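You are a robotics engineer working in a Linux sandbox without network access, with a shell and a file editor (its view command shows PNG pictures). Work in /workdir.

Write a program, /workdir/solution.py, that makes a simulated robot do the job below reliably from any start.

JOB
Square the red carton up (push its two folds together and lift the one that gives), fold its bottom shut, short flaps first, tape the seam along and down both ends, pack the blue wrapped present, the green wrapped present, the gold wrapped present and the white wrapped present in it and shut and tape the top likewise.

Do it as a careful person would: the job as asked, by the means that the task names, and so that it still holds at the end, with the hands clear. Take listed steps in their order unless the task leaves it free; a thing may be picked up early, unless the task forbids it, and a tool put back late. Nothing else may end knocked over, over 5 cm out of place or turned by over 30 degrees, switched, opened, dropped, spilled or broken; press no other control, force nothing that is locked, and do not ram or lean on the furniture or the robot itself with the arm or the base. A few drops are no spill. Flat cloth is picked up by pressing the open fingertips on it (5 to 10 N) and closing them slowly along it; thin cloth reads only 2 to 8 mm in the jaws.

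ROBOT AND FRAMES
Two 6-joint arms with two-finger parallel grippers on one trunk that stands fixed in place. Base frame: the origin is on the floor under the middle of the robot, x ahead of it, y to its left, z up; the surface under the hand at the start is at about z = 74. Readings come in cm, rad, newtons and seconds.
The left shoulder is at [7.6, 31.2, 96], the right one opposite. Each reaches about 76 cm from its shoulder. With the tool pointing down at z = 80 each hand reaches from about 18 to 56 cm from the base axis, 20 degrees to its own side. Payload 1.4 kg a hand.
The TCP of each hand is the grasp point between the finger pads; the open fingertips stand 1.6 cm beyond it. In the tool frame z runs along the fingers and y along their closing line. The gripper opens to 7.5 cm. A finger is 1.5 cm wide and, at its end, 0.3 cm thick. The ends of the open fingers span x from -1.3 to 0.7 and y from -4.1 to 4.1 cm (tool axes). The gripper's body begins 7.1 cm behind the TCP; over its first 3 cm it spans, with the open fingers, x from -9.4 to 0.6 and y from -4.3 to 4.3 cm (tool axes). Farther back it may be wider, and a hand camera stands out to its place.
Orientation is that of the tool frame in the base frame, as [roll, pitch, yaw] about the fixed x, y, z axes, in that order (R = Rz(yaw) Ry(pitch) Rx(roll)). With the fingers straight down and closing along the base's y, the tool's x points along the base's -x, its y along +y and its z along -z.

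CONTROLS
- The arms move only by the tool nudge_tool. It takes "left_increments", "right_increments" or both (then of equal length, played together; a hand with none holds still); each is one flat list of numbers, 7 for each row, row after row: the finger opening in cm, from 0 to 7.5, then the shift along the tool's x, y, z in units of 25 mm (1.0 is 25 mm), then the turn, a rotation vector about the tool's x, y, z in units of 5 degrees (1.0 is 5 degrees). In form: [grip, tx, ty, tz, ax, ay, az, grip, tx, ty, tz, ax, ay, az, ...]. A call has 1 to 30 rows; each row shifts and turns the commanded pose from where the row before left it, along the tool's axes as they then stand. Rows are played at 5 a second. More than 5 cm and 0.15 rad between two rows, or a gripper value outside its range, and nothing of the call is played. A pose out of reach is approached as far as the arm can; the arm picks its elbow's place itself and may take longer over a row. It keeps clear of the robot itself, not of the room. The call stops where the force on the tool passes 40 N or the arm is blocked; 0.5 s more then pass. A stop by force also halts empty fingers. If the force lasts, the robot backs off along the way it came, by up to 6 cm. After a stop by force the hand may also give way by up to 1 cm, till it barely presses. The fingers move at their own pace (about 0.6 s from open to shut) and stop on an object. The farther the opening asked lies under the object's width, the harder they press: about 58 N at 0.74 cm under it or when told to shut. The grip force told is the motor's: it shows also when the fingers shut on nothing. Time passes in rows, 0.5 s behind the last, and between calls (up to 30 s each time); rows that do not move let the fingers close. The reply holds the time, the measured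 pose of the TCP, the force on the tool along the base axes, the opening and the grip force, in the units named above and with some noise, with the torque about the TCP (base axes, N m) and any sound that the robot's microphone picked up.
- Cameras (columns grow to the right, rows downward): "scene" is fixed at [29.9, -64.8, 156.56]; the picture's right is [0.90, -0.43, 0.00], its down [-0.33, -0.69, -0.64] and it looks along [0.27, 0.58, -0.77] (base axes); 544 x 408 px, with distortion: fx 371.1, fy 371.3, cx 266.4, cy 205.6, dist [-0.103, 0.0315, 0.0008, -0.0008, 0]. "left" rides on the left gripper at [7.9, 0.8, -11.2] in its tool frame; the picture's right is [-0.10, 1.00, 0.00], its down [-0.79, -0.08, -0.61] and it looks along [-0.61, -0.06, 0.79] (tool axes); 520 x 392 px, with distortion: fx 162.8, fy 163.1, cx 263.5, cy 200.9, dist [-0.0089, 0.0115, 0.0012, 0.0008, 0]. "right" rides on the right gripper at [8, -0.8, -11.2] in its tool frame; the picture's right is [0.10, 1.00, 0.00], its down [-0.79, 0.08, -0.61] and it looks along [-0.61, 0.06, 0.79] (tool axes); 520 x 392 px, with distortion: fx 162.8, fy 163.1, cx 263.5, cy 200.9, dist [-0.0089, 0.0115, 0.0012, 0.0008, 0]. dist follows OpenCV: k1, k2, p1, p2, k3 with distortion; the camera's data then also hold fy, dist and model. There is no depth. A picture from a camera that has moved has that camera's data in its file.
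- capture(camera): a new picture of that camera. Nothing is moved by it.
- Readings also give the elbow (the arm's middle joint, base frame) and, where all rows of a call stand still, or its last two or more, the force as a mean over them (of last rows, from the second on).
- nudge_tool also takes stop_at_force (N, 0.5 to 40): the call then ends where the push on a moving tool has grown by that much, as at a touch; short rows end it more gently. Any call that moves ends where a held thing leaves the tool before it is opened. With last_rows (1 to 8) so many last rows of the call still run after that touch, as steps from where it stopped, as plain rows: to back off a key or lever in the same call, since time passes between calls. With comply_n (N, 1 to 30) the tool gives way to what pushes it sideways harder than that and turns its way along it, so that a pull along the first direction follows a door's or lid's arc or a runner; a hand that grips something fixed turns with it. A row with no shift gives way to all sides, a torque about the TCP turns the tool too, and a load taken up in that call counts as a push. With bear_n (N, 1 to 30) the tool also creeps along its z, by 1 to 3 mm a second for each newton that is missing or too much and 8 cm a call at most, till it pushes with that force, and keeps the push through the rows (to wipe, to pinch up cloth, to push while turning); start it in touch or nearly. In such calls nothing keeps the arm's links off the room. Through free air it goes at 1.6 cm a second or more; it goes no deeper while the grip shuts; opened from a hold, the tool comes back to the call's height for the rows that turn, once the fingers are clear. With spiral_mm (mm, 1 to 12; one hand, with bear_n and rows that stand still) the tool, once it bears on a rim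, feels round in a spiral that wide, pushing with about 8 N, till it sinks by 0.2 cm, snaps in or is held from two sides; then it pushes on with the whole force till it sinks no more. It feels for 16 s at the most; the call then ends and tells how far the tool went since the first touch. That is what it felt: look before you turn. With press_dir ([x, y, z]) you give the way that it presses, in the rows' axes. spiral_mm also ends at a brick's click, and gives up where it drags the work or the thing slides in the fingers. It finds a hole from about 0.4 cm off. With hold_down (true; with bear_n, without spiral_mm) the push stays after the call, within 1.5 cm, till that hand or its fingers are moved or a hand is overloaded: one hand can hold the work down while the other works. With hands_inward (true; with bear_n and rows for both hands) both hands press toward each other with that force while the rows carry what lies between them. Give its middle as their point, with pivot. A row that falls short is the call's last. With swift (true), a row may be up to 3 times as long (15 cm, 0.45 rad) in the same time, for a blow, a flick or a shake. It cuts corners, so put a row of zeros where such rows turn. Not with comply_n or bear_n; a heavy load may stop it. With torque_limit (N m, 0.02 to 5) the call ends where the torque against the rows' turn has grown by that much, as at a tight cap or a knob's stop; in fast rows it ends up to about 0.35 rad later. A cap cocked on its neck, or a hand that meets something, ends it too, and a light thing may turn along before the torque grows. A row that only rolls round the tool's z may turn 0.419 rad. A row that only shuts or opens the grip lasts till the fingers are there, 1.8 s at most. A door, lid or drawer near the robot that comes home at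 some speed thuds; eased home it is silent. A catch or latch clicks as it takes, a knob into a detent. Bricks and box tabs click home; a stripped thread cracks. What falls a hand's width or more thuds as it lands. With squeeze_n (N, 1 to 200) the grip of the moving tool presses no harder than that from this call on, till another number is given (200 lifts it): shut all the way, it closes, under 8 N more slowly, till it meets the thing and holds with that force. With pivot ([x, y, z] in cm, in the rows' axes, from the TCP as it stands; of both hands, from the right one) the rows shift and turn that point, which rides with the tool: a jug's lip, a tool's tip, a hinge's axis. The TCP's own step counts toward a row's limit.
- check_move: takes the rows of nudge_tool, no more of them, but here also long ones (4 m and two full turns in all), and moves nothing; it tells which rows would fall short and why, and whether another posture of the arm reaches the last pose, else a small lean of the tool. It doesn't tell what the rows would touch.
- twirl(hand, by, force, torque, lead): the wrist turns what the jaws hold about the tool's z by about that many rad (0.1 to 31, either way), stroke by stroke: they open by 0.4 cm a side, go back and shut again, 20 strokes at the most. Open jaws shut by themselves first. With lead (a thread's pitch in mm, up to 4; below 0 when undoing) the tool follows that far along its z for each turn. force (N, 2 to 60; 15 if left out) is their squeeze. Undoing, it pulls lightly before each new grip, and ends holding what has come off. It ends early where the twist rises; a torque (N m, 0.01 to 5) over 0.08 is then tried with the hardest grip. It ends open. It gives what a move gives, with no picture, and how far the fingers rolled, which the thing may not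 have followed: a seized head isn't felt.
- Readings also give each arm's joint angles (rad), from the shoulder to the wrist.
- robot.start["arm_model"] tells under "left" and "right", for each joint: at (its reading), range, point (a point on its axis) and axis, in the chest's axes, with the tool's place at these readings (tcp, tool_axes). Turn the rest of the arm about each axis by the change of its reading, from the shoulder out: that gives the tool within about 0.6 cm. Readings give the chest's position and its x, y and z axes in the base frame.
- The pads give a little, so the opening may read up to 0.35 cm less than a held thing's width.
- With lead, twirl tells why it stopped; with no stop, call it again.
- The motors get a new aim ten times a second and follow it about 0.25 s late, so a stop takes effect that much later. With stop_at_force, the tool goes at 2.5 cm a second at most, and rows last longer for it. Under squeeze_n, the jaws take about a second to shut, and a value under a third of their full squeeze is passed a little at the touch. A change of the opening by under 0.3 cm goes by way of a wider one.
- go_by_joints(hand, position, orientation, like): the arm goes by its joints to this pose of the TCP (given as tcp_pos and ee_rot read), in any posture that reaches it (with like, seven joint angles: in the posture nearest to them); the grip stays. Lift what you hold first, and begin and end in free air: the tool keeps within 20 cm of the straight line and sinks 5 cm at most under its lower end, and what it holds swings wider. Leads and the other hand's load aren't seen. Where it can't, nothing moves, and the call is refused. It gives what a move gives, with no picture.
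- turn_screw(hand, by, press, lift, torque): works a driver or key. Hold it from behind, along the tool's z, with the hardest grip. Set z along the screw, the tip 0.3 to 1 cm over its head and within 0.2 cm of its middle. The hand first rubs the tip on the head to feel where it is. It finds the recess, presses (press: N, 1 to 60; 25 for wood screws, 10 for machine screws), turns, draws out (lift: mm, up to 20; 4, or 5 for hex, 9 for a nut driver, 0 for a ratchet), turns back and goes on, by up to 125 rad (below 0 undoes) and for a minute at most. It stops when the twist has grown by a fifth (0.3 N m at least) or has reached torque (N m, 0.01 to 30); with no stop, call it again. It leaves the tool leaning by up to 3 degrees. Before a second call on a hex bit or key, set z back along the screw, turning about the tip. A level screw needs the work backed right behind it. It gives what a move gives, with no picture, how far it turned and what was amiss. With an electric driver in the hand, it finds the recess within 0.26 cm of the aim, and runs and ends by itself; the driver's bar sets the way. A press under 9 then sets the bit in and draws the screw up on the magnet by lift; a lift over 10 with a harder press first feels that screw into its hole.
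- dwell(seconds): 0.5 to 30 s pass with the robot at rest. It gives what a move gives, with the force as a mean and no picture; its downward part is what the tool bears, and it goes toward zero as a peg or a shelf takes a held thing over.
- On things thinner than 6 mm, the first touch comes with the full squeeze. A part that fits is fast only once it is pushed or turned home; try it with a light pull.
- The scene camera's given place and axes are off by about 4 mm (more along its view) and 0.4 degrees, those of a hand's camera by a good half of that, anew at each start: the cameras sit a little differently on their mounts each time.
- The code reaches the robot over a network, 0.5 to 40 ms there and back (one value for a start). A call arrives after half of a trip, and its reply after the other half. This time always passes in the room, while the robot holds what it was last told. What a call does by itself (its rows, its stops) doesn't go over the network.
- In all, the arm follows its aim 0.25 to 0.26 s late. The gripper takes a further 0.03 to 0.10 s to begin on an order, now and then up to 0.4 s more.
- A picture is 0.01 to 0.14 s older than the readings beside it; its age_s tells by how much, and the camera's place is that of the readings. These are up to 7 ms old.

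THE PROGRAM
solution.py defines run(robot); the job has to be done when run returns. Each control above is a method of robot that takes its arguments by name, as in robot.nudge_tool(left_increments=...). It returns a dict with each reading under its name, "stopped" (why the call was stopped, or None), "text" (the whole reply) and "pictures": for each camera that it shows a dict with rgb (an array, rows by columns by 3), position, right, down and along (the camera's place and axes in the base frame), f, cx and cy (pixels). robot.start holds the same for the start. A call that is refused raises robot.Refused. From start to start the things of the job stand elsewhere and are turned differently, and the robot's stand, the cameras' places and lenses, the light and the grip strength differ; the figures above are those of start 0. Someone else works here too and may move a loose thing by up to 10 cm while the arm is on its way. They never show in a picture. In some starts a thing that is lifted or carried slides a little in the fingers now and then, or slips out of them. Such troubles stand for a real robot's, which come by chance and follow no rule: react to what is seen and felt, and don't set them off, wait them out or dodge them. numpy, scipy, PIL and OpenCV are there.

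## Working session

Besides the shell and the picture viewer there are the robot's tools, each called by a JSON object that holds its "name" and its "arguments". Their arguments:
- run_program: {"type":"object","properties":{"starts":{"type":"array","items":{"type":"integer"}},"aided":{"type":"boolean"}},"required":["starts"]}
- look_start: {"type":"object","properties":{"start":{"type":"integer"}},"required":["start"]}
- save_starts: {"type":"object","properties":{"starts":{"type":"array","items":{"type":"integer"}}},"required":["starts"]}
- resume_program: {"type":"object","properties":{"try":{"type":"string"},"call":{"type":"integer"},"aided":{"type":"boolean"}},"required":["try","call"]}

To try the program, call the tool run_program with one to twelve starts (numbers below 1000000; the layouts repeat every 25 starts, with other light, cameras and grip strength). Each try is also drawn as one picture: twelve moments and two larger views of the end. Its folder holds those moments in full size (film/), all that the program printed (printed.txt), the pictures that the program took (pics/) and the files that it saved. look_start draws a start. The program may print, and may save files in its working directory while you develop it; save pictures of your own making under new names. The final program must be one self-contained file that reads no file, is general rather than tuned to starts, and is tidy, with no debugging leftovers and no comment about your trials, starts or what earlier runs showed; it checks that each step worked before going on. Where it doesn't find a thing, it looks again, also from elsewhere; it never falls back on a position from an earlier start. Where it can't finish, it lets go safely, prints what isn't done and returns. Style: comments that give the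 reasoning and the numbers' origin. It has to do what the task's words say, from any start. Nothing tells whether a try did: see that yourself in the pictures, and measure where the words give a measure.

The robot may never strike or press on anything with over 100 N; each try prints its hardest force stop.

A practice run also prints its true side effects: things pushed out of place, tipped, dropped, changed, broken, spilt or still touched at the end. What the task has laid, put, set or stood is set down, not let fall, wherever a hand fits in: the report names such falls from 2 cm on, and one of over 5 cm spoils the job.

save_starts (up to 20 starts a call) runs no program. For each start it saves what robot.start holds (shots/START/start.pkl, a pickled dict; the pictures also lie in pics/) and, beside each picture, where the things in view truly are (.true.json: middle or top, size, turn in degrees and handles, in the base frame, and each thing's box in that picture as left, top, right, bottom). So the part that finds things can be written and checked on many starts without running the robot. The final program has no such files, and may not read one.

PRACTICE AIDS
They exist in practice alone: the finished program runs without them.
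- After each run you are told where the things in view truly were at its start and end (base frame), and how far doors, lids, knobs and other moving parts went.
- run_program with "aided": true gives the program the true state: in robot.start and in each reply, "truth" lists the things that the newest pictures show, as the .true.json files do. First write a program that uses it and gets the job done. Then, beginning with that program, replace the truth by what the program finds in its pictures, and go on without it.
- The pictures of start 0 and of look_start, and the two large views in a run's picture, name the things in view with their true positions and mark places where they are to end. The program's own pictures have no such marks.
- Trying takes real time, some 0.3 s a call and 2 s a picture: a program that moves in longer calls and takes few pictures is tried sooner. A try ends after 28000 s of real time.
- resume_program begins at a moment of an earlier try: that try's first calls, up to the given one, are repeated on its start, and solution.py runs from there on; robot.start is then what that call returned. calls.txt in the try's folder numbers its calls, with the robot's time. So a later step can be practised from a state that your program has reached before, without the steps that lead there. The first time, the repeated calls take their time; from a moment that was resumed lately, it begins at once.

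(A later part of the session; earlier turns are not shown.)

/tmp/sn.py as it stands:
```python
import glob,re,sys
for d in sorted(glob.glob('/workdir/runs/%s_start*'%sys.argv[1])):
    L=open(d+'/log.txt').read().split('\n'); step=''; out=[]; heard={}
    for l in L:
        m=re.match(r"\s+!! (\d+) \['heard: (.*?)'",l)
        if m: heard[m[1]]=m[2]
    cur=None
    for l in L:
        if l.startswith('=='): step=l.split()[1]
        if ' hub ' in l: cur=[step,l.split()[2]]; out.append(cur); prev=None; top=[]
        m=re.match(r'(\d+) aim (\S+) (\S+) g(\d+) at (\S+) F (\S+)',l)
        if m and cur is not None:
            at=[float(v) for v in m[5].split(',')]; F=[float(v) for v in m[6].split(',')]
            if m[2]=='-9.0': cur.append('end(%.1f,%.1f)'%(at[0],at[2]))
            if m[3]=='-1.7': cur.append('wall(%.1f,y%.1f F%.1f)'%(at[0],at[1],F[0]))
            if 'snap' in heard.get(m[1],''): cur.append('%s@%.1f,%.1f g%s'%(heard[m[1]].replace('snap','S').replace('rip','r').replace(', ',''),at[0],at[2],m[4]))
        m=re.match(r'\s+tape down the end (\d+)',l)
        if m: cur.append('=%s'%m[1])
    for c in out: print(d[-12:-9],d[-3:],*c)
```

```bash
cd /workdir && cat src/a_geom.py src/b_arm.py
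```

```text
import contextlib
import itertools
from collections import namedtuple

import cv2
import numpy as np
from scipy.linalg import block_diag
from scipy.ndimage import generate_binary_structure, map_coordinates, minimum_filter
from scipy.spatial import cKDTree
from scipy.spatial.transform import Rotation

# Lengths are in cm, forces in N, angles in degrees unless they are joint angles.
X, Y, Z = np.eye(3)
O = np.zeros(3)


class Trouble(Exception):
    """A step did not work."""


# ---------------------------------------------------------------- geometry
# The helpers take arrays of angles too, so that many poses are judged at once.

def col(v):
    return np.asarray(v, float)[..., None]


def norm(v):
    return np.linalg.norm(v, axis=-1)


def unit(v):
    return np.asarray(v, float) / col(norm(v))


def cos(a):
    return np.cos(np.radians(a))


def sin(a):
    return np.sin(np.radians(a))


def az(a):
    """Level unit vector at this azimuth."""
    return X * col(cos(a)) + Y * col(sin(a))


def azimuth(v):
    return np.degrees(np.arctan2(v[..., 1], v[..., 0]))


def wrap(a, period=360):
    return (a + period / 2) % period - period / 2


def mix(a, b, t):
    return a + (b - a) * np.clip(t, 0, 1)


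def rot(axis, angle):
    v = np.asarray(axis) * col(np.radians(angle))
    return Rotation.from_rotvec(v.reshape(-1, 3)).as_matrix().reshape(v.shape + (3,))


def rotvec(R):
    return Rotation.from_matrix(R).as_rotvec(degrees=True)


def frame(z, x):
    """Tool axes with the fingers along z and the flat side turned towards x."""
    z, x = np.broadcast_arrays(unit(z), x)
    x = unit(x - z * col((x * z).sum(-1)))
    return np.stack([x, np.cross(z, x), z], -1)


def aim(heading, dip, roll=0):
    """Tool axes: fingers towards heading and dipping, flat side and camera below."""
    f, c, s = az(heading), col(cos(dip)), col(sin(dip))
    z, x = f * c - Z * s, -f * s - Z * c
    return frame(z, x * col(cos(roll)) + np.cross(z, x) * col(sin(roll)))


def grid(*axes):
    return np.array(list(itertools.product(*axes)), float)


class Box:
    def __init__(self, centre, axes, size):
        self.centre, self.axes, self.half = np.array(centre, float), axes, np.array(size, float) / 2

    def distance(self, points):
        """Negative inside."""
        d = abs((points - self.centre) @ self.axes) - self.half
        return norm(np.maximum(d, 0)) + np.minimum(d.max(-1), 0)

    def corners(self):
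        return self.centre + grid(*[(-1, 1)] * 3) * self.half @ self.axes.T


# ---------------------------------------------------------------- the arms
# Link lengths and joint ranges are those of the robot's arm model.
BASE_X, BASE_Y, BASE_Z, SHOULDER, UPPER, FORE, CRANK, WRIST = 6, 30, 96, 2, 26.4, 24.5, 6, 7.4
TCP = np.array([4.4, 0, 16.63])          # from the wrist's centre, in tool axes
RANGE = np.array([[-2.58, 3.02], [-1.54, 2.06], [.03, 3.05], [-1.536, 1.536], [.035, 3.107], [-2.06, 2.06]])
STIFFNESS = np.array([80, 80, 80, 10, 10, 10]) * 100.0   # N cm/rad, from the give under load
FRICTION = np.array([60, 60, 60, 7, 7, 7.0])             # N cm
TIP = np.array([0, 0, 1.6])
CAMERA = np.array([8, 0, -11.2])
OPEN = 7.5
# The robot's own plate, mast and arm bases, with the 1 cm that its controller keeps from them.
STAND = [Box(centre, np.eye(3), size) for centre, size in (
    ([4, 0, 83], [26, 92, 8]), ([-5, 0, 125], [7, 7, 80]), ([6, 30, 93], [10, 10, 14]), ([6, -30, 93], [10, 10, 14]))]

# Where the tool's working point shall be, the tool's axes, the opening, and the force to exert there.
Aim = namedtuple('Aim', 'x R grip force', defaults=(None, None, None, O))


def inverse(side, p, R, zero=0):
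    """Joint angles for a TCP pose, counted from zero, and how far (rad) they are from their limits."""
    x, z = R[..., 0], R[..., 2]
    w = p - R @ TCP - [BASE_X, side * BASE_Y, BASE_Z]
    psi = azimuth(w)
    out, left = az(psi), az(psi + 90)
    yaw = np.arcsin(np.clip((z * left).sum(-1), -1, 1))
    dip = np.arctan2(-z[..., 2], (z * out).sum(-1))
    under = -col(np.sin(dip)) * out - col(np.cos(dip)) * Z
    roll = np.arctan2((np.cross(under, x) * z).sum(-1), (under * x).sum(-1))
    a, h = (w * out).sum(-1) - SHOULDER - WRIST * np.cos(dip), w[..., 2] + WRIST * np.sin(dip)
    span, fore = np.hypot(a, h), np.hypot(FORE, CRANK)
    bend = np.arccos(np.clip((span ** 2 - UPPER ** 2 - fore ** 2) / (2 * UPPER * fore), -1, 1))
    lean = np.arctan2(a, h) - np.arctan2(fore * np.sin(bend), UPPER + fore * np.cos(bend))
    elbow = bend + np.arctan2(CRANK, FORE)
    q = np.stack([-side * np.radians(psi), lean, elbow, dip - lean - elbow + np.pi / 2,
                  np.pi / 2 + side * yaw, -side * roll], -1) - zero
    margin = np.minimum(q - RANGE[:, 0], RANGE[:, 1] - q).min(-1)
    return q, np.minimum(margin, (UPPER + fore - span) / 10)


def forward(side, q):
    """TCP, tool axes, and a point on each joint's axis with that axis."""
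    q = np.degrees(np.moveaxis(q, -1, 0))
    out, left = az(-side * q[0]), az(90 - side * q[0])

    def leaning(a):
        return out * col(sin(a)) + Z * col(cos(a))

    base = 0 * out + [BASE_X, side * BASE_Y, BASE_Z]
    shoulder = base + SHOULDER * out
    elbow = shoulder + UPPER * leaning(q[1])
    pitch = elbow + FORE * leaning(q[1] + q[2]) + CRANK * leaning(q[1] + q[2] - 90)
    ahead, over = leaning(q[1:4].sum(0)), leaning(q[1:4].sum(0) - 90)
    wrist = pitch + WRIST * ahead
    z = ahead * col(sin(q[4])) - side * left * col(cos(q[4]))
    R = frame(z, -over * col(cos(q[5])) + side * np.cross(z, over) * col(sin(q[5])))
    return (wrist + R @ TCP, R, np.stack([base, shoulder, elbow, pitch, wrist, wrist], -2),
            np.stack([0 * z - side * Z, left, left, left, side * over, -side * z], -2))


def hand_balls(gap):
    """The gripper as balls (x, y, z, radius) in tool axes."""
    h = gap / 2
    finger = [(.1, h + .15, 1.1, .55), (-.3, h + .4, -.6, 1), (-.6, h + 1, -3.6, 1.3), (-4.2, h + 1, -2.9, 1.3),
              (-8, h + 1.1, -5.5, 1.4), (-1, 2.7, -8.4, 1.8), (-7.8, 2.7, -8.4, 1.8)]
    body = [(-4.4, 0, -10, 3.6), (-4.4, 0, -13.5, 3.6), (-4.4, 0, -17, 4), (3.5, 0, -12, 1.2), (8.6, 0, -11.8, 2)]
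    return np.array([(x, s * y, z, r) for x, y, z, r in finger for s in (1, -1)] + body)


class Arm:
    def __init__(self, bot, name, side):
        self.bot, self.name, self.side = bot, name, side
        self.at = TIP                     # the working point, in tool axes
        self.carry()
        self.taken = None                 # the name of what it holds, and the hand's pose as it took that
        self.grip = min(OPEN, self.gap())
        self.zero, self.offset = np.zeros(6), O      # how far the joints and the arm's base are off their readings
        self.rest()

    def gap(self):
        return self.bot.state[self.name + '_finger_gap']

    def reading(self):
        state = self.bot.state
        return (np.array(state[self.name + '_tcp_pos'], float),
                Rotation.from_euler('xyz', state[self.name + '_ee_rot']).as_matrix())

    def bearing(self, p):
        return azimuth(p - [BASE_X, self.side * BASE_Y, 0])

    def angles(self, p, R):
        """What the joints read at a true pose, and their margin."""
        return inverse(self.side, p - self.offset, R, self.zero)

    def true(self, q):
        p, R = forward(self.side, q + self.zero)[:2]
        return p + self.offset, R

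    def pose(self):
        return self.true(inverse(self.side, *self.reading())[0])

    def correct(self, zero, offset):
        """Takes on the errors that pictures have shown. The hand stays where it is."""
        q = self.angles(self.p, self.R)[0]
        self.zero, self.offset = zero, offset
        self.p, self.R = self.true(q)

    def rest(self, loaded=True):
        """Takes the command anew from the measured pose. In free air it leads that by what the load bends the joints."""
        q = inverse(self.side, *self.reading())[0]
        self.command, self.force = forward(self.side, q + loaded * self.weight_torque(q) / STIFFNESS)[:2], O
        self.p, self.R = self.pose()
        self.lost = False                 # set by a stop, which leaves the command in doubt

    def point(self):
        p, R = self.pose()
        return p + R @ self.at

    def aimed(self):
        return self.p + self.R @ self.at

    def joints(self):
        return inverse(self.side, self.p, self.R)[0]

    def levers(self, q, at):
        p, R, points, axes = forward(self.side, q)
        return np.cross(axes, (p + R @ at)[..., None, :] - points)

    def weight_torque(self, q):
        return self.levers(q, self.load[1]) @ Z * self.load[0]

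    def pushing(self):
        """The force that the working point exerts, from how far the soft joints lag (good to 1 N)."""
        q = inverse(self.side, *self.reading())[0]
        torque = (inverse(self.side, *self.command)[0] - q) * STIFFNESS - self.weight_torque(q)
        return np.linalg.lstsq(self.levers(q, self.at) / col(FRICTION), torque / FRICTION, rcond=None)[0]

    def balls(self, q, gap):
        """Centres and radii of balls that cover the arm, the hand and what it holds."""
        p, R, points, axes = forward(self.side, q)
        hand = np.vstack([hand_balls(gap), self.held])
        shoulder, elbow, pitch, wrist = (points[..., i, :] for i in (1, 2, 3, 4))
        over = self.side * axes[..., 4, :]
        crank = 4.5 * unit(np.cross(pitch - elbow, axes[..., 2, :]))
        links = [(wrist + 5.8 * over, 4), (pitch, 4.6), (elbow, 5.5), (mix(shoulder, elbow, .6), 4.5)]
        links += [(mix(elbow + crank, pitch, t), 4) for t in (.1, .33, .55, .78)]
        centres = np.concatenate([p[..., None, :] + hand[:, :3] @ np.swapaxes(R, -1, -2),
                                  np.stack([c for c, _ in links], -2)], -2)
        return centres, np.r_[hand[:, 3], [r for _, r in links]]

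    def row(self, p, R, grip, force):
        """One row. The joints are springs, so the command leads the aim by what force and load bend them."""
        q, margin = self.angles(p, R)
        x = p + R @ self.at
        for _ in range(20):
            if q[3] > RANGE[3, 1]:        # high up the wrist cannot point as steeply, so the hand leans
                R = rot(az(self.bearing(p) + 90), -1.5) @ R
                p = x - R @ self.at
                q, margin = self.angles(p, R)
        if margin < -.15:
            raise Trouble('the %s hand cannot reach %s' % (self.name, p.round()))
        lead = (self.levers(q, self.at) @ force + self.weight_torque(q)) / STIFFNESS
        p1, R1 = forward(self.side, np.clip(q + lead, RANGE[:, 0] + .01, RANGE[:, 1] - .01))[:2]
        p0, R0 = self.command
        shift, turn = R0.T @ (p1 - p0), rotvec(R0.T @ R1)
        allowed = 1 / max(1, norm(shift) / 4.9, norm(turn) / 8.5)
        shift, turn = shift * allowed, turn * allowed
        self.command = p0 + R0 @ shift, R0 @ rot(turn, 1)
        self.p, self.R, self.grip, self.force = p, R, grip, force
        return [float(v) for v in (grip, *shift / 2.5, *turn / 5)]

    def move(self, x=None, R=None, grip=None, force=O, step=3., **options):
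        return self.bot.move({self: [Aim(x, R, grip, force)]}, step, **options)

    def carry(self, balls=(), load=(0, O)):
        """Notes what the hand holds, in tool axes: balls that cover it, and its weight with the place of that."""
        self.held, self.load = np.reshape(balls, (-1, 4)), load

    def shift(self, by, **options):
        return self.move(self.aimed() + by, **options)


class Bot:
    """Both arms, and the things that they have to keep clear of."""

    def __init__(self, robot):
        self.robot, self.state = robot, robot.start
        self.left, self.right = Arm(self, 'left', 1), Arm(self, 'right', -1)
        self.table = 74.
        self.things, self.heard = {}, ''
        self.random = np.random.default_rng(0)

    def other(self, arm):
        return self.right if arm is self.left else self.left

    def play(self, steps, **options):
        """Plays (TCP, axes, opening, force) steps. Tells whether they ran to their end."""
        for k in range(0, len(next(iter(steps.values()))), 30):
            rows = {arm.name + '_increments': [v for step in own[k:k + 30] for v in arm.row(*step)]
                    for arm, own in steps.items()}
            self.state = self.robot.nudge_tool(**rows, **options)
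            self.heard += ''.join(line for line in self.state['text'].splitlines() if line.startswith('heard'))
            stopped = self.state['stopped'] or 'out of reach' in self.state['text']
            if stopped:
                for arm in steps:
                    arm.rest(loaded=not self.state['stopped'])
                self.left.lost = self.right.lost = True
            for arm in steps:
                if arm.taken and arm.gap() < 1:
                    raise Trouble('the %s has slipped from the hand' % called(arm.taken[0]))
            if stopped:
                return False
        return True

    def wait(self, seconds):
        self.state = {**self.state, **self.robot.dwell(seconds=seconds)}

    def move(self, aims, step=3., **options):
        """Straight lines through the aims, with the hands in time; step is the way per row."""
        steps = {arm: [(arm.p, arm.R, arm.grip, arm.force)] for arm in aims}
        for leg in zip(*aims.values()):
            ends, count = [], 1
            for arm, goal in zip(aims, leg):
                p0, R0, grip0, force0 = steps[arm][-1]
                x0 = p0 + R0 @ arm.at
                x, R, grip, force = (old if new is None else new
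                                     for old, new in zip((x0, R0, grip0, force0), Aim(*goal)))
                turn = rotvec(R0.T @ R)
                count = max(count, norm(x - x0) / step, norm(x - R @ arm.at - p0) / step,
                            norm(turn) / min(7, 3.5 * step), norm(force - force0) / (2.5 * step))
                ends.append((arm, x0, x, R0, turn, grip, force0, force))
            for t in np.linspace(0, 1, int(np.ceil(count)) + 1)[1:]:
                for arm, x0, x, R0, turn, grip, force0, force in ends:
                    R = R0 @ rot(turn, t)
                    steps[arm].append((mix(x0, x, t) - R @ arm.at, R, grip, mix(force0, force, t)))
        return self.play({arm: own[1:] for arm, own in steps.items()}, **options)

    def boxes(self, ignore=()):
        return [box for name, boxes in self.things.items() if name not in ignore for box in boxes]

    def clearance(self, arm, q, gap, ignore=()):
        """The least distance of the arm from the table, the things and the other arm."""
        centres, radii = arm.balls(q, gap)
        free = centres[..., 2] - self.table
        for box in self.boxes(ignore) + STAND:
            free = np.minimum(free, box.distance(centres))
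        if 'arm' not in ignore:
            other = self.other(arm)
            for centre, radius in zip(*other.balls(other.joints(), other.grip)):
                free = np.minimum(free, norm(centres - centre) - radius - .7)     # the controller's own margin
        return (free - radii).min(-1)

    def apart(self, left_poses, right_poses, gap):
        """The least distance between the arms as they go through these poses together."""
        (a, ra), (b, rb) = (arm.balls(np.array([inverse(arm.side, x - R @ arm.at, R)[0] for x, R in poses]), gap)
                            for arm, poses in ((self.left, left_poses), (self.right, right_poses)))
        return (norm(a[:, :, None] - b[:, None]) - col(ra) - rb).min()

    def route(self, arm, goal, gap, least):
        """Joint angles of a free way, straight or else by one or two other postures, and the room that it keeps."""
        start = arm.joints()
        ends = self.clearance(arm, np.array([start, goal]), gap)
        t = np.linspace(0, 1, 17)[:, None]

        def slack(a, b, room):
            # Close to its ends the way may be as tight as they are.
            q = a[..., None, :] + (b - a)[..., None, :] * t
            wanted = np.minimum(ends[0] - .3 + 2 * room * norm(q - start), ends[1] - .3 + 2 * room * norm(q - goal))
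            return (self.clearance(arm, q, gap) - np.minimum(room, wanted)).min(-1)

        if slack(start, goal, 3) >= 0:
            return [start, goal], 3
        # First tried are the hand drawn back or lifted from either end, then postures at random.
        p, R = forward(arm.side, np.array([start, goal]))[:2]
        off = grid((0, 5, 10), (0, 5, 10, 16), (0, 8))[:, None]
        p = p + off[..., 1:2] * Z - off[..., :1] * R[..., 2] + off[..., 2:] * arm.side * Y
        drawn = inverse(arm.side, p, np.broadcast_to(R, p.shape + (3,)))[0].reshape(-1, 6)
        # 3 cm cover the lag of an arm at full speed.
        for count, spread, room in ((0, 0, 3), (300, .25, 3), (0, 0, 1.3), (400, .3, 1.3), (600, .6, 1.3), (600, .4, .5)):
            if room < least:
                break
            via = np.vstack([drawn, mix(start, goal, self.random.random((count, 1))) + self.random.normal(0, spread, (count, 6))])
            via = via[((via > RANGE[:, 0] + [0, 0, .7, .1, .1, .1]) & (via < RANGE[:, 1] - [0, 0, .3, .1, .1, .1])).all(1)]
            via = via[(norm(inverse(arm.side, *forward(arm.side, via)[:2])[0] - via) < .01) & (self.clearance(arm, via, gap) > room)]
            first, last = via[slack(start, via, room) >= 0], via[slack(via, goal, room) >= 0]
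            pairs = [(a, b) for a in first for b in last]
            pairs.sort(key=lambda ab: norm(ab[0] - start) + 1.2 * norm(ab[1] - ab[0]) + norm(goal - ab[1]))
            for a, b in pairs[:60]:
                if slack(a, b, room) >= 0:
                    return [start, a, b, goal], room
        raise Trouble('no free way for the %s hand' % arm.name)

    def travel(self, arm, x, R, grip=None, least=0):
        """Takes the working point to x through free air, keeping at least this room on the way."""
        grip = arm.grip if grip is None else grip
        goal = inverse(arm.side, x - R @ arm.at, R)[0]
        if arm.angles(x - R @ arm.at, R)[1] < -.08:
            raise Trouble('the %s hand cannot reach %s' % (arm.name, np.round(x)))
        for _ in range(2):
            if arm.lost:
                arm.rest()
            way, room = self.route(arm, goal, max(grip, arm.gap()), least)
            steps = []
            for a, b in zip(way, way[1:]):
                p, R = forward(arm.side, mix(a, b, col(np.linspace(0, 1, 11))))[:2]
                count = 10 * max(norm(np.diff(p, axis=0)).max() / (.8 + room), abs(b - a)[3:].sum() / 1.6,
                                 norm(rotvec(R[1:] @ np.swapaxes(R[:-1], 1, 2))).max() / 7.3)
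                steps += [(*forward(arm.side, mix(a, b, t))[:2], grip, O)
                          for t in np.linspace(0, 1, int(count) + 2)[1:]]
            if self.play({arm: steps}):
                return
        raise Trouble('the %s hand was stopped on its way' % arm.name)

    def rate(self, arm, poses, gap, ignore=(), room=2.):
        """Rates many ways at once: 1 where all poses keep 0.25 rad from the joints' limits and this room, 0 at none."""
        score = 1.
        for x, R, _, force in (Aim(*pose) for pose in poses):
            p, R = np.broadcast_arrays(col(x - R @ arm.at), R)
            score = np.minimum(score, arm.angles(p[..., 0], R)[1] / .25)
            alive = score > -.5
            q = inverse(arm.side, p[alive, :, 0], R[alive])[0]
            # An arm counts as blocked once a joint gives way by 10.5 degrees.
            give = np.degrees(abs(arm.levers(q, arm.at) @ force) / STIFFNESS).max(-1)
            score[alive] = np.minimum(score[alive], np.minimum(self.clearance(arm, q, gap, ignore) / room, (10.5 - give) / 2))
        return score

    def choose(self, arm, options, poses, gap, ignore=(), cost=0, room=2.):
        """The best of the options. poses(*option) lists points and axes; it is first called with all at once."""
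        score = self.rate(arm, poses(*options.T), gap, ignore, room)
        best = np.argmax(score - cost)
        if score[best] < -.3:
            raise Trouble('no room or reach for the %s hand' % arm.name)
        return options[best]
```

```bash
cd /workdir && python3 /tmp/sn.py '06[36]'; ls runs/066_start132 runs/066_start132/film
```

```text
063 112 tape 0.98 end(-9.7,0.9) wall(-12.2,y-0.2 F4.2) S@-12.4,-4.8 g54 =5
063 112 tape2 0.98 end(-9.6,1.1) wall(-12.6,y0.3 F4.5) Sr@-12.4,-5.2 g42 S@-17.0,5.1 g42 =5
063 113 tape 0.99 Sr@8.5,1.2 g74 end(-9.2,1.1) wall(-12.3,y0.0 F0.9) S@-12.2,-5.1 g50 =5
063 114 tape 0.98 Sr@8.5,1.1 g74 end(-9.2,1.1) wall(-12.3,y0.2 F1.2) S@-12.2,-5.2 g50 =10
063 114 tape2 0.97 rSr@12.2,-4.3 g74 end(-9.3,1.2) wall(-12.5,y-0.0 F2.5) Sr@-12.4,-5.6 g42 S@-16.7,4.8 g42 =10
063 115 tape 0.99 end(-9.6,1.0) wall(-12.4,y-0.1 F1.6) S@-12.3,-5.2 g50 =5
063 115 tape2 0.92 rSr@12.1,-4.6 g74 end(-9.5,0.8) wall(-12.4,y0.3 F1.8) Sr@-12.2,-5.5 g42 S@-16.6,4.8 g42 =5
063 116 tape 0.99 end(-9.7,1.0) wall(-12.4,y0.1 F2.9) S@-12.4,-5.1 g50 =5
063 116 tape2 0.99 rSr@12.3,-4.1 g74 end(-9.5,1.2) wall(-12.4,y0.2 F2.4) Sr@-12.2,-5.2 g42 S@-16.6,5.1 g42 =5
063 118 tape 0.94 end(-9.4,1.0) wall(-12.0,y-0.3 F1.6) S@-11.9,-5.3 g50 =5
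063 119 tape 0.99 end(-9.5,1.2) wall(-12.3,y-0.0 F1.7) S@-12.3,-5.4 g50 =5
063 119 tape2 0.85 Sr@12.0,-3.1 g74 end(-9.8,1.8) wall(-13.0,y0.3 F4.5) Sr@-12.8,-4.6 g42 S@-17.2,5.0 g42 =5
063 121 tape 0.99 end(-9.6,1.2) wall(-12.3,y-0.1 F2.6) S@-12.1,-5.2 g50 =10
063 121 tape2 0.99 end(-9.3,1.1) wall(-12.3,y-0.0 F0.9) Sr@-12.0,-5.3 g42 S@-16.3,5.0 g42 =10
063 122 tape 0.99 Sr@9.0,2.2 g74 end(-9.4,1.8) wall(-12.9,y0.1 F3.0) S@-12.8,-5.4 g50 =5
063 122 tape2 0.98 rSr@12.2,-4.3 g74 end(-9.4,1.5) wall(-12.7,y0.5 F3.0) Sr@-12.6,-4.8 g42 S@-17.2,4.6 g42 =5
063 123 tape 0.98 end(-9.3,1.3) wall(-12.4,y-0.1 F2.6) S@-12.1,-5.1 g50 =5
063 123 tape2 0.99 end(-9.2,1.3) wall(-12.2,y0.2 F1.9) Sr@-11.9,-5.3 g42 S@-16.2,5.0 g42 =10
066 124 tape 0.98 end(-9.3,1.1) wall(-12.4,y-0.3 F2.3) S@-12.3,-5.3 g50
066 125 tape 0.99 end(-9.3,0.9) wall(-12.5,y-0.1 F2.5) S@-12.8,-5.1 g54 =5
066 125 tape2 0.89 Sr@12.1,-4.6 g74 end(-9.2,1.3) wall(-12.8,y0.6 F3.8) S@-12.9,-5.2 g50 =0
066 125 tape2 0.99 rSr@12.1,-4.3 g74 end(-9.3,1.3) wall(-12.9,y0.6 F4.5) Sr@-12.8,-5.2 g42 S@-16.9,5.1 g42 =5
066 126 tape 0.99 end(-9.3,1.0) wall(-12.5,y0.1 F3.0) S@-12.4,-5.3 g50 =5
066 126 tape2 0.99 end(-9.2,1.0) wall(-12.4,y0.1 F0.9) Sr@-12.3,-5.5 g42 S@-16.4,4.8 g42 =5
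066 127 tape 0.98 end(-9.0,1.1) wall(-12.3,y-0.1 F1.5) S@-12.2,-5.2 g50 =9
066 127 tape2 0.98 end(-9.2,1.1) wall(-12.4,y0.5 F1.4) Sr@-12.2,-5.1 g42 S@-16.3,5.1 g42 =10
066 128 tape 0.99
066 128 tape 0.98 end(-9.3,0.8) wall(-12.1,y-0.3 F-0.2) S@-11.9,-5.3 g50 =10
066 128 tape2 0.99 end(-9.1,0.8) wall(-12.1,y-0.2 F-0.7) Sr@-11.8,-5.5 g42 S@-15.8,4.9 g42 =10
066 129 tape 0.92 end(-9.3,0.8) wall(-12.1,y-0.2 F0.6) S@-11.9,-5.5 g50 =10
066 130 tape 0.99 Sr@7.6,0.6 g74 end(-9.5,0.6) wall(-12.3,y-0.0 F1.6) S@-12.5,-5.3 g54 =5
066 131 tape 0.97 end(-9.4,1.0) wall(-12.4,y-0.1 F2.7) S@-12.4,-5.4 g50 =5
066 131 tape2 0.99 Sr@11.8,-3.1 g74 end(-9.4,1.6) wall(-13.1,y0.4 F4.4) Sr@-12.9,-2.1 g42 =3
066 131 tape2 0.99 rSr@12.0,-4.1 g74 end(-9.0,1.4) wall(-12.8,y0.6 F2.5) Sr@-12.7,-5.4 g42 S@-16.4,5.2 g42 =5
066 132 tape 0.99 Sr@8.5,1.3 g74 end(-9.5,1.3) wall(-12.7,y-0.1 F4.6) S@-12.5,-5.2 g50 =5
066 132 tape2 0.98 end(-9.5,1.3) wall(-12.6,y0.1 F5.4) Sr@-12.4,-5.3 g42 S@-17.1,4.8 g42 =5
066 133 tape 0.98 end(-9.3,1.2) wall(-12.0,y-0.2 F1.0) S@-11.9,-5.3 g50 =5
066 133 tape2 0.99 Sr@12.2,-3.5 g74 end(-9.6,1.5) wall(-12.6,y0.0 F3.5) Sr@-12.4,-4.9 g42 S@-17.1,4.6 g42 =5
066 134 tape 0.93
066 134 tape 0.83 end(-9.6,1.8) wall(-12.9,y0.1 F3.4) S@-12.9,-5.4 g50 =10
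066 134 tape2 0.92 end(-9.5,1.2) wall(-12.3,y-0.3 F-1.1) Sr@-12.2,-5.3 g42 S@-16.3,4.5 g42 =10
066 135 tape 0.99 end(-9.7,0.9) wall(-12.1,y-0.2 F3.2) S@-12.2,-4.8 g54 =5
066 135 tape2 0.99 end(-9.7,0.8) wall(-12.2,y-0.1 F2.6) S@-12.1,-4.9 g50 =5
runs/066_start132:
calls.txt
film
film.png
log.txt
marks.pkl
pics
printed.txt
rec.pkl
solution.py

runs/066_start132/film:
00_0s.png
01_77s.png
02_156s.png
03_352s.png
04_493s.png
05_623s.png
06_713s.png
07_863s.png
08_975s.png
09_1067s.png
10_1176s.png
11_1294s.png
```

```bash
cd /workdir && cat runs/066_start132/printed.txt | tail -30; cat tools/caps.py; python3 tools/caps.py 066_start132 | tail -100 | head -70; grep -n -A45 'hub' runs/066_start132/log.txt | head -70
```

```text
#!/usr/bin/env python3
"""caps.py run n... : the raw pictures of these captures (n:crop as n:x0,y0,x1,y1); without n lists the captures"""
import sys; sys.path.insert(0,'/workdir/tools')
from vis import *
def capfile(run,n):
    R=recs(run); d=glob.glob('/workdir/runs/%s*'%run)[0]; caps=[k for k in sorted(R) if R[k]['what']=='capture']; fs=sorted(glob.glob(d+'/pics/*.png')); fs=fs[len(fs)-len(caps):]
    return fs[caps.index(n)]
if __name__=='__main__':
    ims=[]; run=None
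    for a in sys.argv[1:]:
        if 'start' in a or (len(a)==3 and a[0]=='0'): run=a; continue
        n,*c=a.split(':'); im=cv2.imread(capfile(run,int(n)))
        if c: x0,y0,x1,y1=map(int,c[0].split(',')); im=cv2.resize(im[y0:y1,x0:x1],(520,int(520*(y1-y0)/(x1-x0))),interpolation=cv2.INTER_CUBIC)
        ims.append(im)
    if ims: mont(ims,int(os.environ.get('C',min(3,len(ims)))),float(os.environ.get('S',1)))
    else: R=recs(run); print(' '.join('%d%s'%(k,R[k]['kw']['camera'][0]) for k in sorted(R) if R[k]['what']=='capture'))
3s 4l 5r 7s 8r 10s 11l 14l 30s 31l 32r 35s 36l 37r 40s 41l 42r 58s 59l 64s 65l 66r 70s 71l 72r 77s 78l 79r 83s 84l 85r 92s 93l 94r 97s 98l 99r 114s 115l 116r 134s 135l 136r 146s 147l 148r 150r 162r 167r 171r 173s 174l 180s 181l 241s 242l 243r 246s 247l 248r 253s 254l 255r 260s 261l 262r 267s 268l 269r 272s 273l 274r 279s 280l 281r 284s 285l 286r 293s 294l 295r 298r 305s 306r 317s 318l 319r 322r 329s 330r 342r 345r 352s 353r 365r 368s 369l 370r 377s 378l 379r 382s 383l 384r 391s 392l 393r 396l 409r 416s 417r 428s 429l 430r 433r 440s 441r 453s 454l 455r 458r 465s 466r 477s 478l 479r 482r 489s 490r 502r 505l 518r 525s 526r 538r 541s 542l 543r 550s 551l 552r 555s 556l 557r 571s 572l 573r 591s 592l 593r 603s 604l 605r 608r 613r 617r 619s 620l 626s 627l 686s 687l 688r 690r
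112:171 hub 0.99 16104 T h-0.3 c-0.4 C -0.1,0.1,0.0 T 41.0,-13.1,87.1/144 r- bb53 fb54 lb88 rb88
113-   pick flatten left 1.00 [-30.  60.]
114-174 see 40.9,-13.4,87.0/-35 r90 f54,87,52,83 q0.74 l 0.6,1.3,-1.5,4.0,1.9,-0.6 T 40.9,-13.1,87.1/145 r90 bb53 fb53 lb87 rb87 
115-175 flatten -7.6,-0.1,5.1 -0.1,0.5,0.6 T 40.9,-13.1,87.1/145 r90 bb53 fb53 lb87 rb87
116-176 flatten -7.7,-0.1,4.0 0.6,-1.4,-3.1 T 40.9,-13.1,87.1/145 r90 bb53 fb57 lb88 rb88
117-177 flatten -7.8,-0.2,2.1 0.3,0.1,-6.5 T 41.0,-12.9,87.1/145 r90 bb68 fb76 ft3 lb89 rb89
118-178 flatten -8.2,-0.0,0.4 0.3,-0.4,-12.3 T 40.9,-12.9,87.1/144 r91 bb87 fb90 lb90 rb90
119-179 flatten -8.3,0.0,0.3 0.4,-0.9,-16.7 T 40.9,-12.9,87.1/144 r91 bb88 fb90 lb90 rb90
120-181 see 40.7,-13.3,87.0/-35 r91 f90,90,90,90 q0.79 l 0.7,1.2,-0.8,3.1,1.3,-0.7 T 40.9,-12.9,87.1/144 r- bb88 fb90 lb90 rb90 
121-182 aim 14.8 2.0 g74 at 14.0,-0.2,1.6 F 0.4,0.0,0.3 T h-0.7 c-0.8 C -0.1,0.4,0.0
122-183 aim 14.8 -5.0 g74 at 14.1,-0.1,-4.7 F 0.7,1.5,-1.7 T h-0.7 c-0.8 C -0.1,0.4,0.0
123-184 aim 12.6 -5.0 g74 at 12.6,-0.2,-5.0 F -1.3,1.2,-0.7 T h-0.6 c-0.8 C -0.1,0.4,0.0
124-185 aim 12.6 -5.0 g74 at 12.4,-0.2,-5.2 F -3.3,1.1,-0.6 T h-0.6 c-0.8 C -0.1,0.4,0.0
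125-186 aim 12.4 -5.0 g74 at 12.1,0.0,-5.2 F -5.3,0.4,-0.2 T h-0.5 c-0.6 C -0.1,0.4,0.0
126-   !! 187 ['heard: rip']
127-187 aim 12.1 -3.8 g74 at 12.0,0.0,-4.3 F -5.7,-1.0,1.0 T h-0.5 c-0.7 C -0.2,0.5,0.2
128-   !! 188 ['heard: rip']
129-188 aim 12.0 -2.6 g74 at 11.9,0.1,-3.2 F -5.9,-1.0,1.4 T h-0.3 c-0.5 C -0.3,0.4,0.2
130-189 aim 11.9 -1.4 g74 at 11.8,-0.0,-2.0 F -5.9,-0.8,1.5 T h-0.4 c-0.6 C -0.4,0.4,0.4
131-190 aim 11.8 -1.0 g74 at 12.2,0.2,-1.3 F -3.0,-1.1,1.1 T h-0.4 c-0.5 C -0.3,0.4,0.2
132-191 aim 12.2 -0.4 g74 at 12.2,0.0,-0.6 F -2.4,-0.1,0.5 T h-0.4 c-0.5 C -0.3,0.4,0.2
133-192 aim 12.2 0.0 g74 at 12.2,-0.0,-0.2 F -2.3,-0.1,0.6 T h-0.5 c-0.6 C -0.3,0.4,0.2
134-193 aim 12.2 0.4 g74 at 12.2,-0.0,0.2 F -2.3,0.1,0.3 T h-0.6 c-0.6 C -0.2,0.4,0.2
135-194 aim 12.2 0.8 g74 at 11.8,0.1,0.7 F -1.9,0.1,-0.0 T h-0.5 c-0.6 C -0.1,0.4,0.0
136-195 aim 12.2 1.2 g74 at 11.8,0.0,1.0 F -1.9,0.0,0.1 T h-0.5 c-0.6 C -0.1,0.4,0.0
137-196 aim 12.2 1.6 g74 at 11.6,-0.1,1.3 F -1.9,0.0,0.3 T h-0.6 c-0.6 C -0.1,0.4,0.0
138-197 aim 12.2 2.0 g74 at 10.5,0.2,1.7 F -0.9,0.1,-0.5 T h-0.5 c-0.5 C -0.1,0.5,0.0
139-198 aim 10.0 1.4 g74 at 8.7,0.3,1.7 F 0.1,0.6,-2.7 T h-0.6 c-0.5 C -0.1,0.5,0.0
140-   !! 199 ['heard: snap, rip']
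141-199 aim 10.0 1.7 g74 at 8.5,-0.2,1.3 F -0.1,0.0,-6.2 T h-0.7 c-0.7 C -0.1,0.5,0.0
142-200 aim 9.0 1.3 g74 at 8.3,-0.1,1.3 F -0.2,0.9,-7.0 T h-0.8 c-0.8 C -0.1,0.5,0.0
143-201 aim 7.5 1.3 g74 at 7.2,0.0,1.3 F -0.5,0.5,-6.6 T h-0.7 c-0.7 C -0.1,0.5,0.0
144-   !! 202 ['heard: rip']
145-202 aim 6.0 1.3 g74 at 5.7,0.1,1.3 F -0.5,-0.0,-6.4 T h-0.6 c-0.6 C -0.1,0.5,0.0
146-   pick hold_aside left 0.95 [ -5. -80.  46.]
147-   !! 207 ['heard: rip']
148-207 aim 3.5 1.3 g66 at 3.0,0.0,1.3 F -0.1,0.6,-6.9 T h-0.5 c-0.4 C -0.1,0.4,0.0
149-   !! 208 ['heard: rip']
150-208 aim 1.0 1.3 g62 at 0.4,0.2,1.3 F -0.0,0.6,-6.8 T h-0.3 c-0.4 C -0.1,0.4,0.0
151-   !! 209 ['heard: rip']
152-209 aim -1.5 1.3 g57 at -2.0,0.0,1.3 F 0.2,0.8,-7.0 T h-0.5 c-0.5 C -0.1,0.4,0.0
153-   !! 210 ['heard: rip']
154-210 aim -4.0 1.3 g53 at -4.6,0.0,1.3 F 0.7,1.6,-7.8 T h-0.5 c-0.5 C -0.1,0.4,0.0
155-   !! 211 ['heard: rip']
156-211 aim -6.5 1.3 g48 at -7.1,-0.1,1.3 F 1.4,2.4,-8.3 T h-0.5 c-0.6 C -0.1,0.4,0.0
157-   !! 212 ['heard: rip']
--
375:617 hub 0.98 16808 T h-1.1 c-1.1 C -0.0,0.2,-0.0 T 41.0,-13.4,79.2/147 r- bt53 ft53 lt88 rt88
376-   pick flatten left 1.00 [-30.  60.]
377-620 see 40.9,-13.8,79.2/-33 r89 f56,85,52,85 q0.70 l 0.6,1.4,-1.4,4.1,1.9,-0.6 T 41.0,-13.4,79.2/147 r91 bt53 ft53 lt88 rt88 
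378-621 flatten -7.7,-0.2,5.7 0.4,-0.9,-1.4 T 41.0,-13.4,79.2/147 r91 bt53 ft53 lt88 rt88
379-622 flatten -7.7,-0.1,3.8 0.7,-1.2,-3.0 T 41.0,-13.4,79.2/147 r91 bt59 ft54 lt88 rt88
380-623 flatten -8.0,-0.5,2.0 0.4,0.2,-6.2 T 41.0,-13.4,79.2/147 r91 bt76 ft68 lt89 rt89
381-624 flatten -8.4,-0.2,0.3 0.2,0.1,-12.1 T 41.0,-13.4,79.2/147 r91 bt90 ft87 lt90 rt90
382-625 flatten -8.4,-0.1,0.2 0.5,-0.6,-16.8 T 41.0,-13.4,79.2/147 r91 bt90 ft87 lt90 rt90
383-627 see 40.8,-13.8,79.2/-33 r89 f90,90,90,90 q0.75 l 0.8,1.3,-0.8,3.1,1.3,-0.7 T 41.0,-13.4,79.2/147 r- bt90 ft87 lt90 rt90 
384-628 aim 14.8 2.0 g74 at 14.2,-0.1,1.9 F 0.5,0.4,-0.7 T h-1.2 c-1.2 C 0.0,0.4,-0.0
385-629 aim 14.8 -5.0 g74 at 14.4,-0.0,-4.8 F 0.7,1.0,-1.8 T h-1.2 c-1.2 C 0.0,0.4,-0.0
386-630 aim 12.6 -5.0 g74 at 12.6,-0.3,-5.3 F -1.4,0.1,-0.3 T h-1.3 c-1.4 C 0.0,0.4,-0.0
387-631 aim 12.6 -5.0 g74 at 12.4,-0.3,-5.3 F -3.2,0.3,-0.4 T h-1.3 c-1.4 C 0.0,0.4,-0.0
388-632 aim 12.4 -5.0 g74 at 12.3,-0.3,-5.4 F -5.1,0.9,-0.7 T h-1.3 c-1.4 C 0.0,0.4,-0.0
389-   !! 633 ['heard: rip']
390-633 aim 12.3 -3.8 g74 at 12.2,-0.4,-4.6 F -5.6,0.8,0.2 T h-1.1 c-1.3 C 0.0,0.4,-0.0
391-   !! 634 ['heard: rip']
392-634 aim 12.2 -2.6 g74 at 12.2,0.1,-3.3 F -5.7,0.1,0.6 T h-0.7 c-0.9 C -0.0,0.4,-0.0
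393-635 aim 12.2 -1.4 g74 at 12.2,0.2,-2.1 F -5.8,-0.4,0.6 T h-0.8 c-0.9 C -0.0,0.4,-0.0
394-636 aim 12.2 -1.0 g74 at 12.4,0.1,-1.6 F -3.1,-0.4,1.1 T h-0.7 c-0.9 C -0.0,0.4,-0.0
395-637 aim 12.4 -0.4 g74 at 12.5,0.3,-0.8 F -2.5,-0.6,0.9 T h-0.6 c-0.7 C -0.0,0.4,-0.0
396-638 aim 12.4 0.0 g74 at 12.5,0.2,-0.5 F -2.5,-0.7,1.0 T h-0.8 c-0.8 C -0.0,0.4,-0.0
397-639 aim 12.4 0.4 g74 at 12.5,0.0,-0.1 F -2.5,-0.5,0.7 T h-0.9 c-1.0 C -0.0,0.4,-0.0
```

View /workdir/runs/066_start132/film.png

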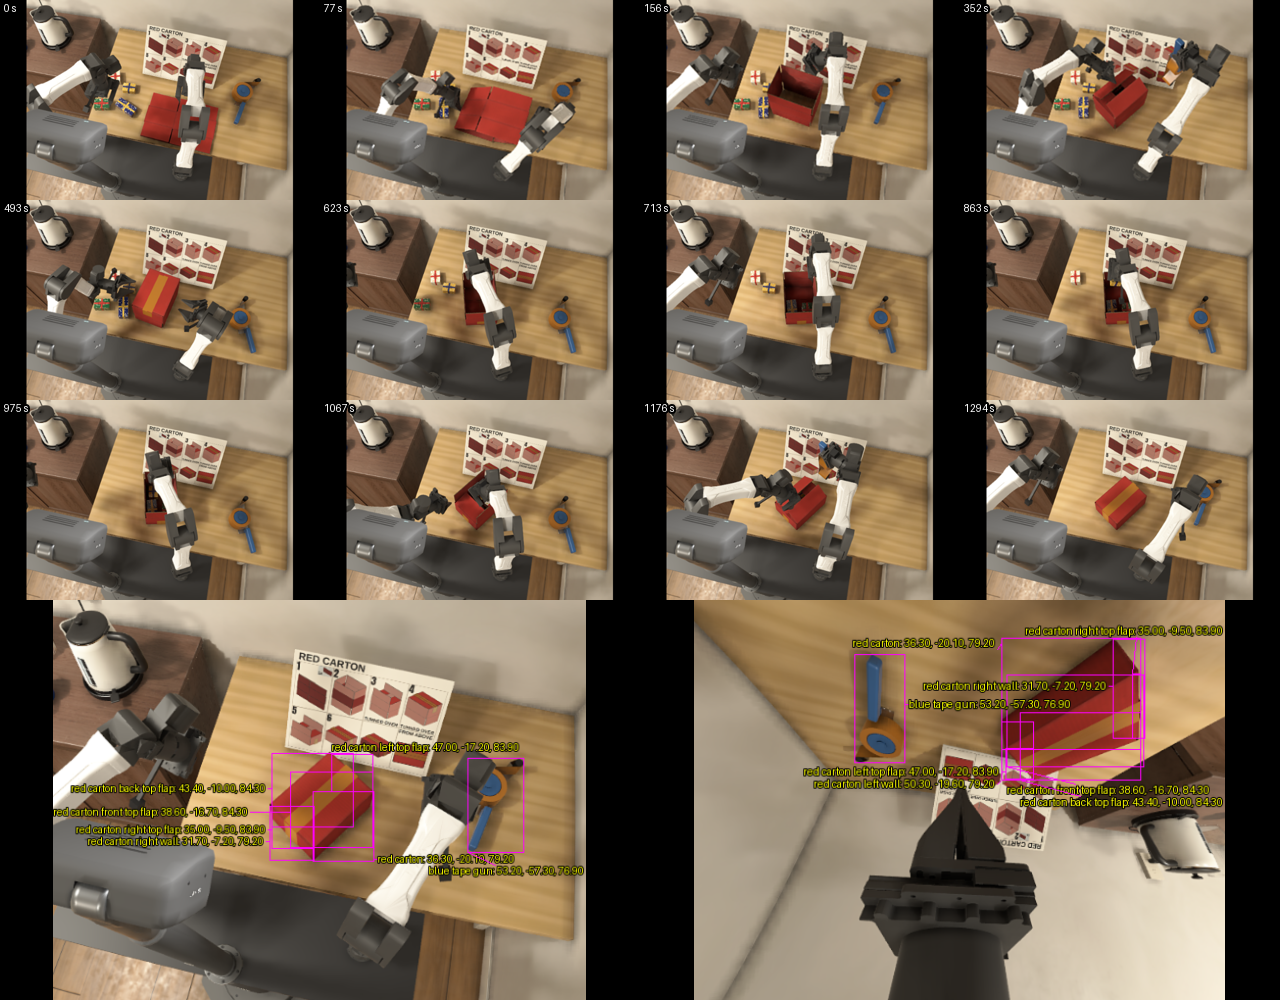

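```bash
cd /workdir && python3 tools/caps.py 066_start132 241 242 243 247 248 254 255 261 262 268 269 273 && echo ok
```

```text
ok
```

View /workdir/view/a.jpg

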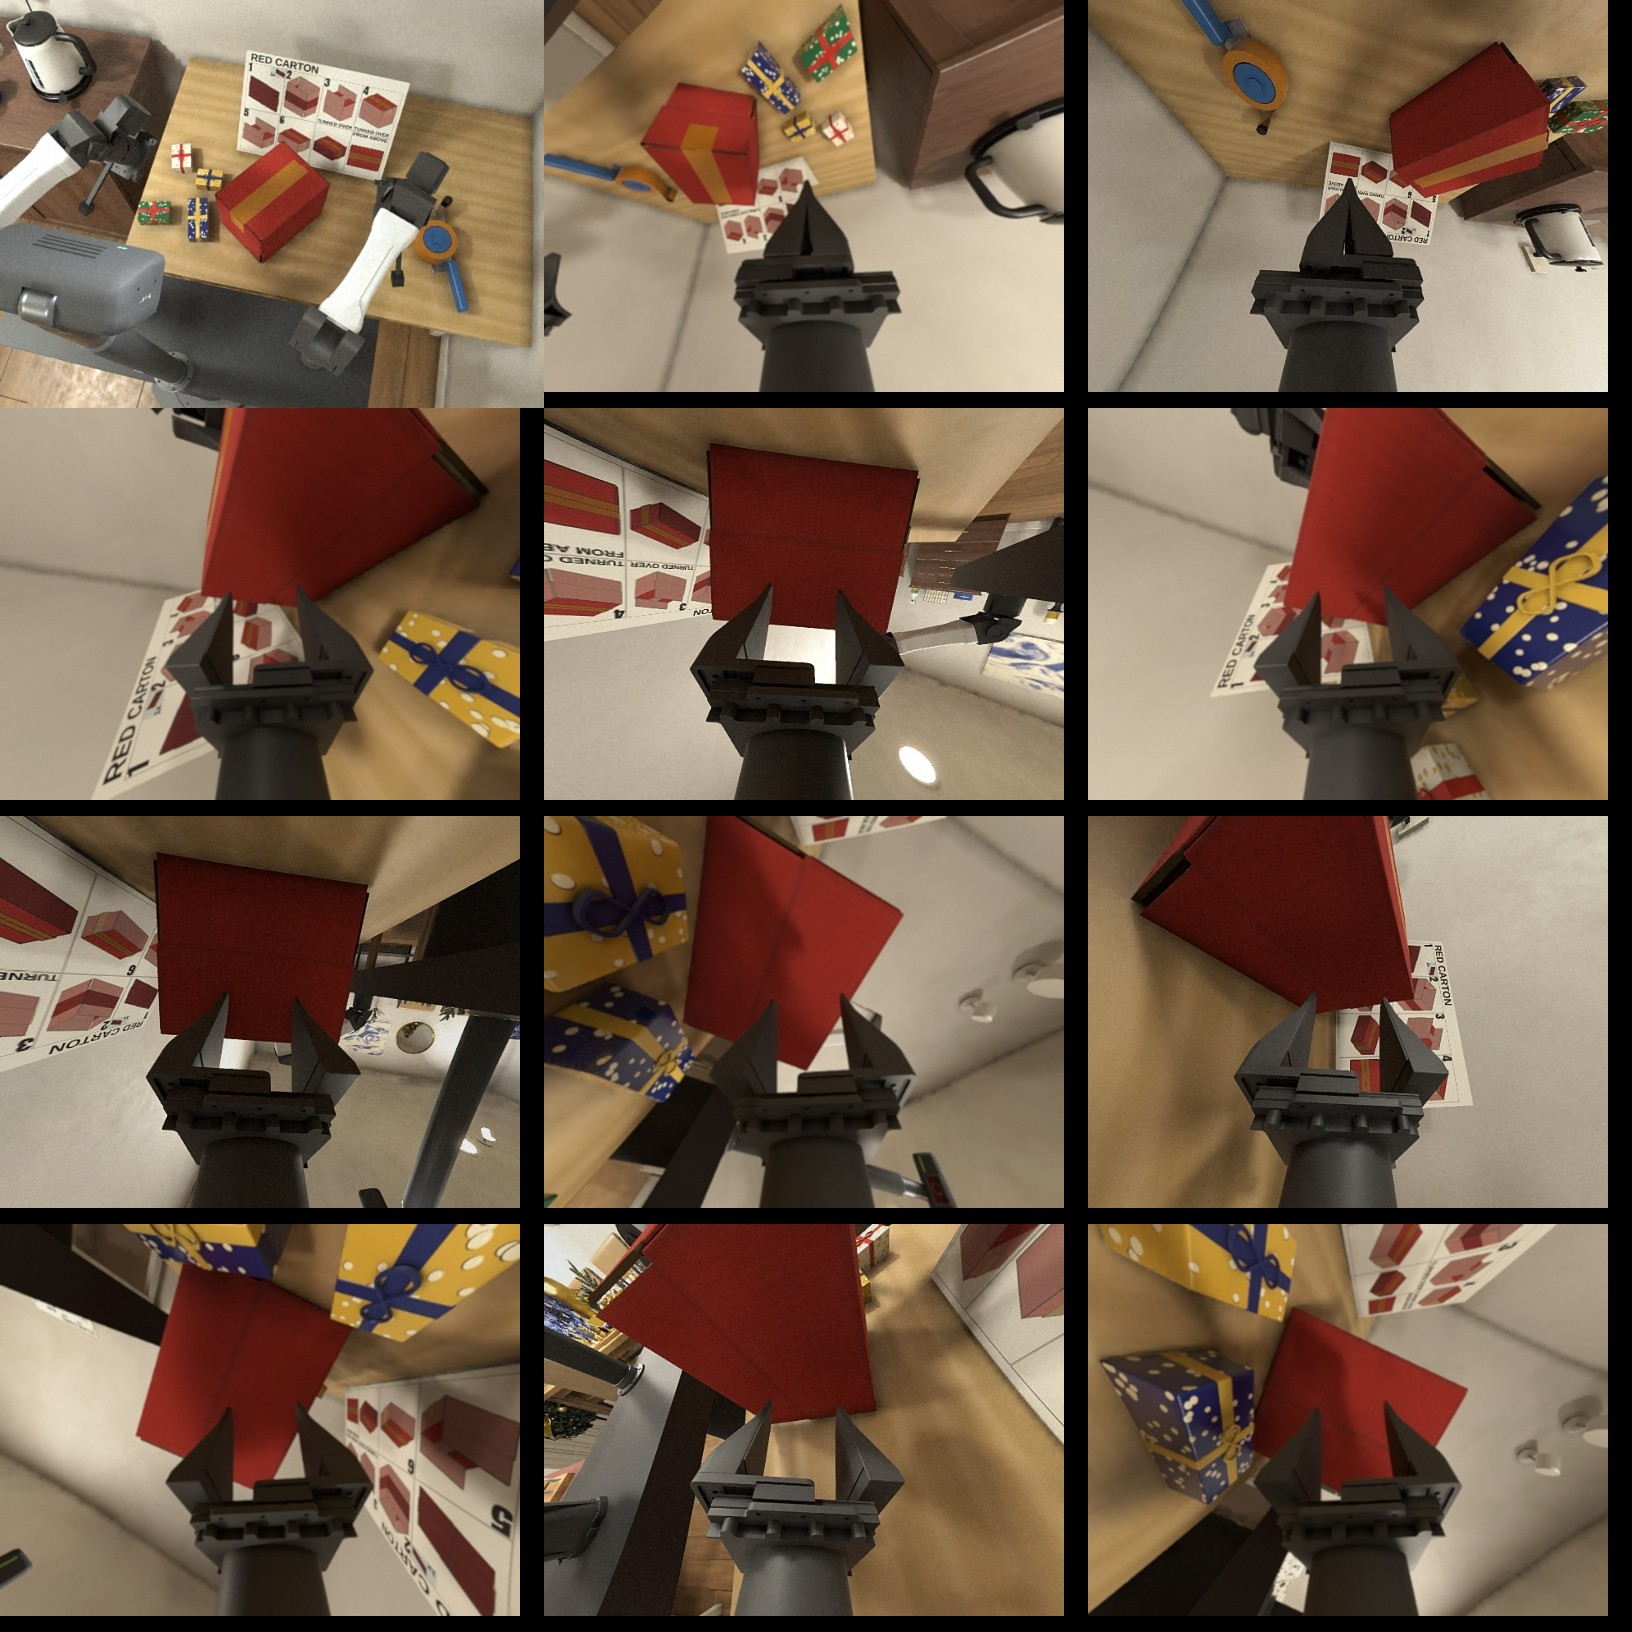

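```bash
cd /workdir && python3 tools/caps.py 066_start133 | tr ' ' '\n' | awk '{printf "%s ",$0}' | cut -c1-420; grep -n 'tape along' -B2 runs/066_start133/log.txt | cut -c1-60; python3 tools/caps.py 066_start132 241:210,130,340,260 243:290,30,480,220 260:190,110,340,260 267:190,110,340,260 272:190,110,340,260 279:190,110,340,260
```

```text
3s 4l 5r 7s 8r 10s 11l 14l 30s 31l 32r 35s 36l 37r 40s 41l 42r 58s 59l 64s 65l 66r 71s 72l 73r 78s 79l 80r 83s 84l 85r 92s 93l 94r 97s 98l 99r 113s 114l 115r 133s 134l 135r 145s 146l 147r 149r 161r 166r 170r 172s 173l 179s 180l 239s 240l 241r 244s 245l 246r 251s 252l 253r 258s 259l 260r 265s 266l 267r 270s 271l 272r 277s 278l 279r 282s 283l 284r 291s 292l 293r 296r 303s 304r 316r 319r 327s 328r 340r 343s 344l 345r 35
174-228 aim -16.0 5.0 g50 at -16.2,0.1,4.9 F -1.0,-2.6,1.3 T
175-241 see 40.8,-12.4,87.0/-36 r91 f90,90,90,90 q0.74 l -0.
176:   tape along the seam 31 31
--
405-563 aim -16.6 5.0 g42 at -17.1,0.5,4.6 F 0.5,0.0,0.1 T h
406-576 see 43.3,-13.4,79.2/-33 r89 f90,90,90,90 q0.75 l -0.
407:   tape along the seam 42 42
```

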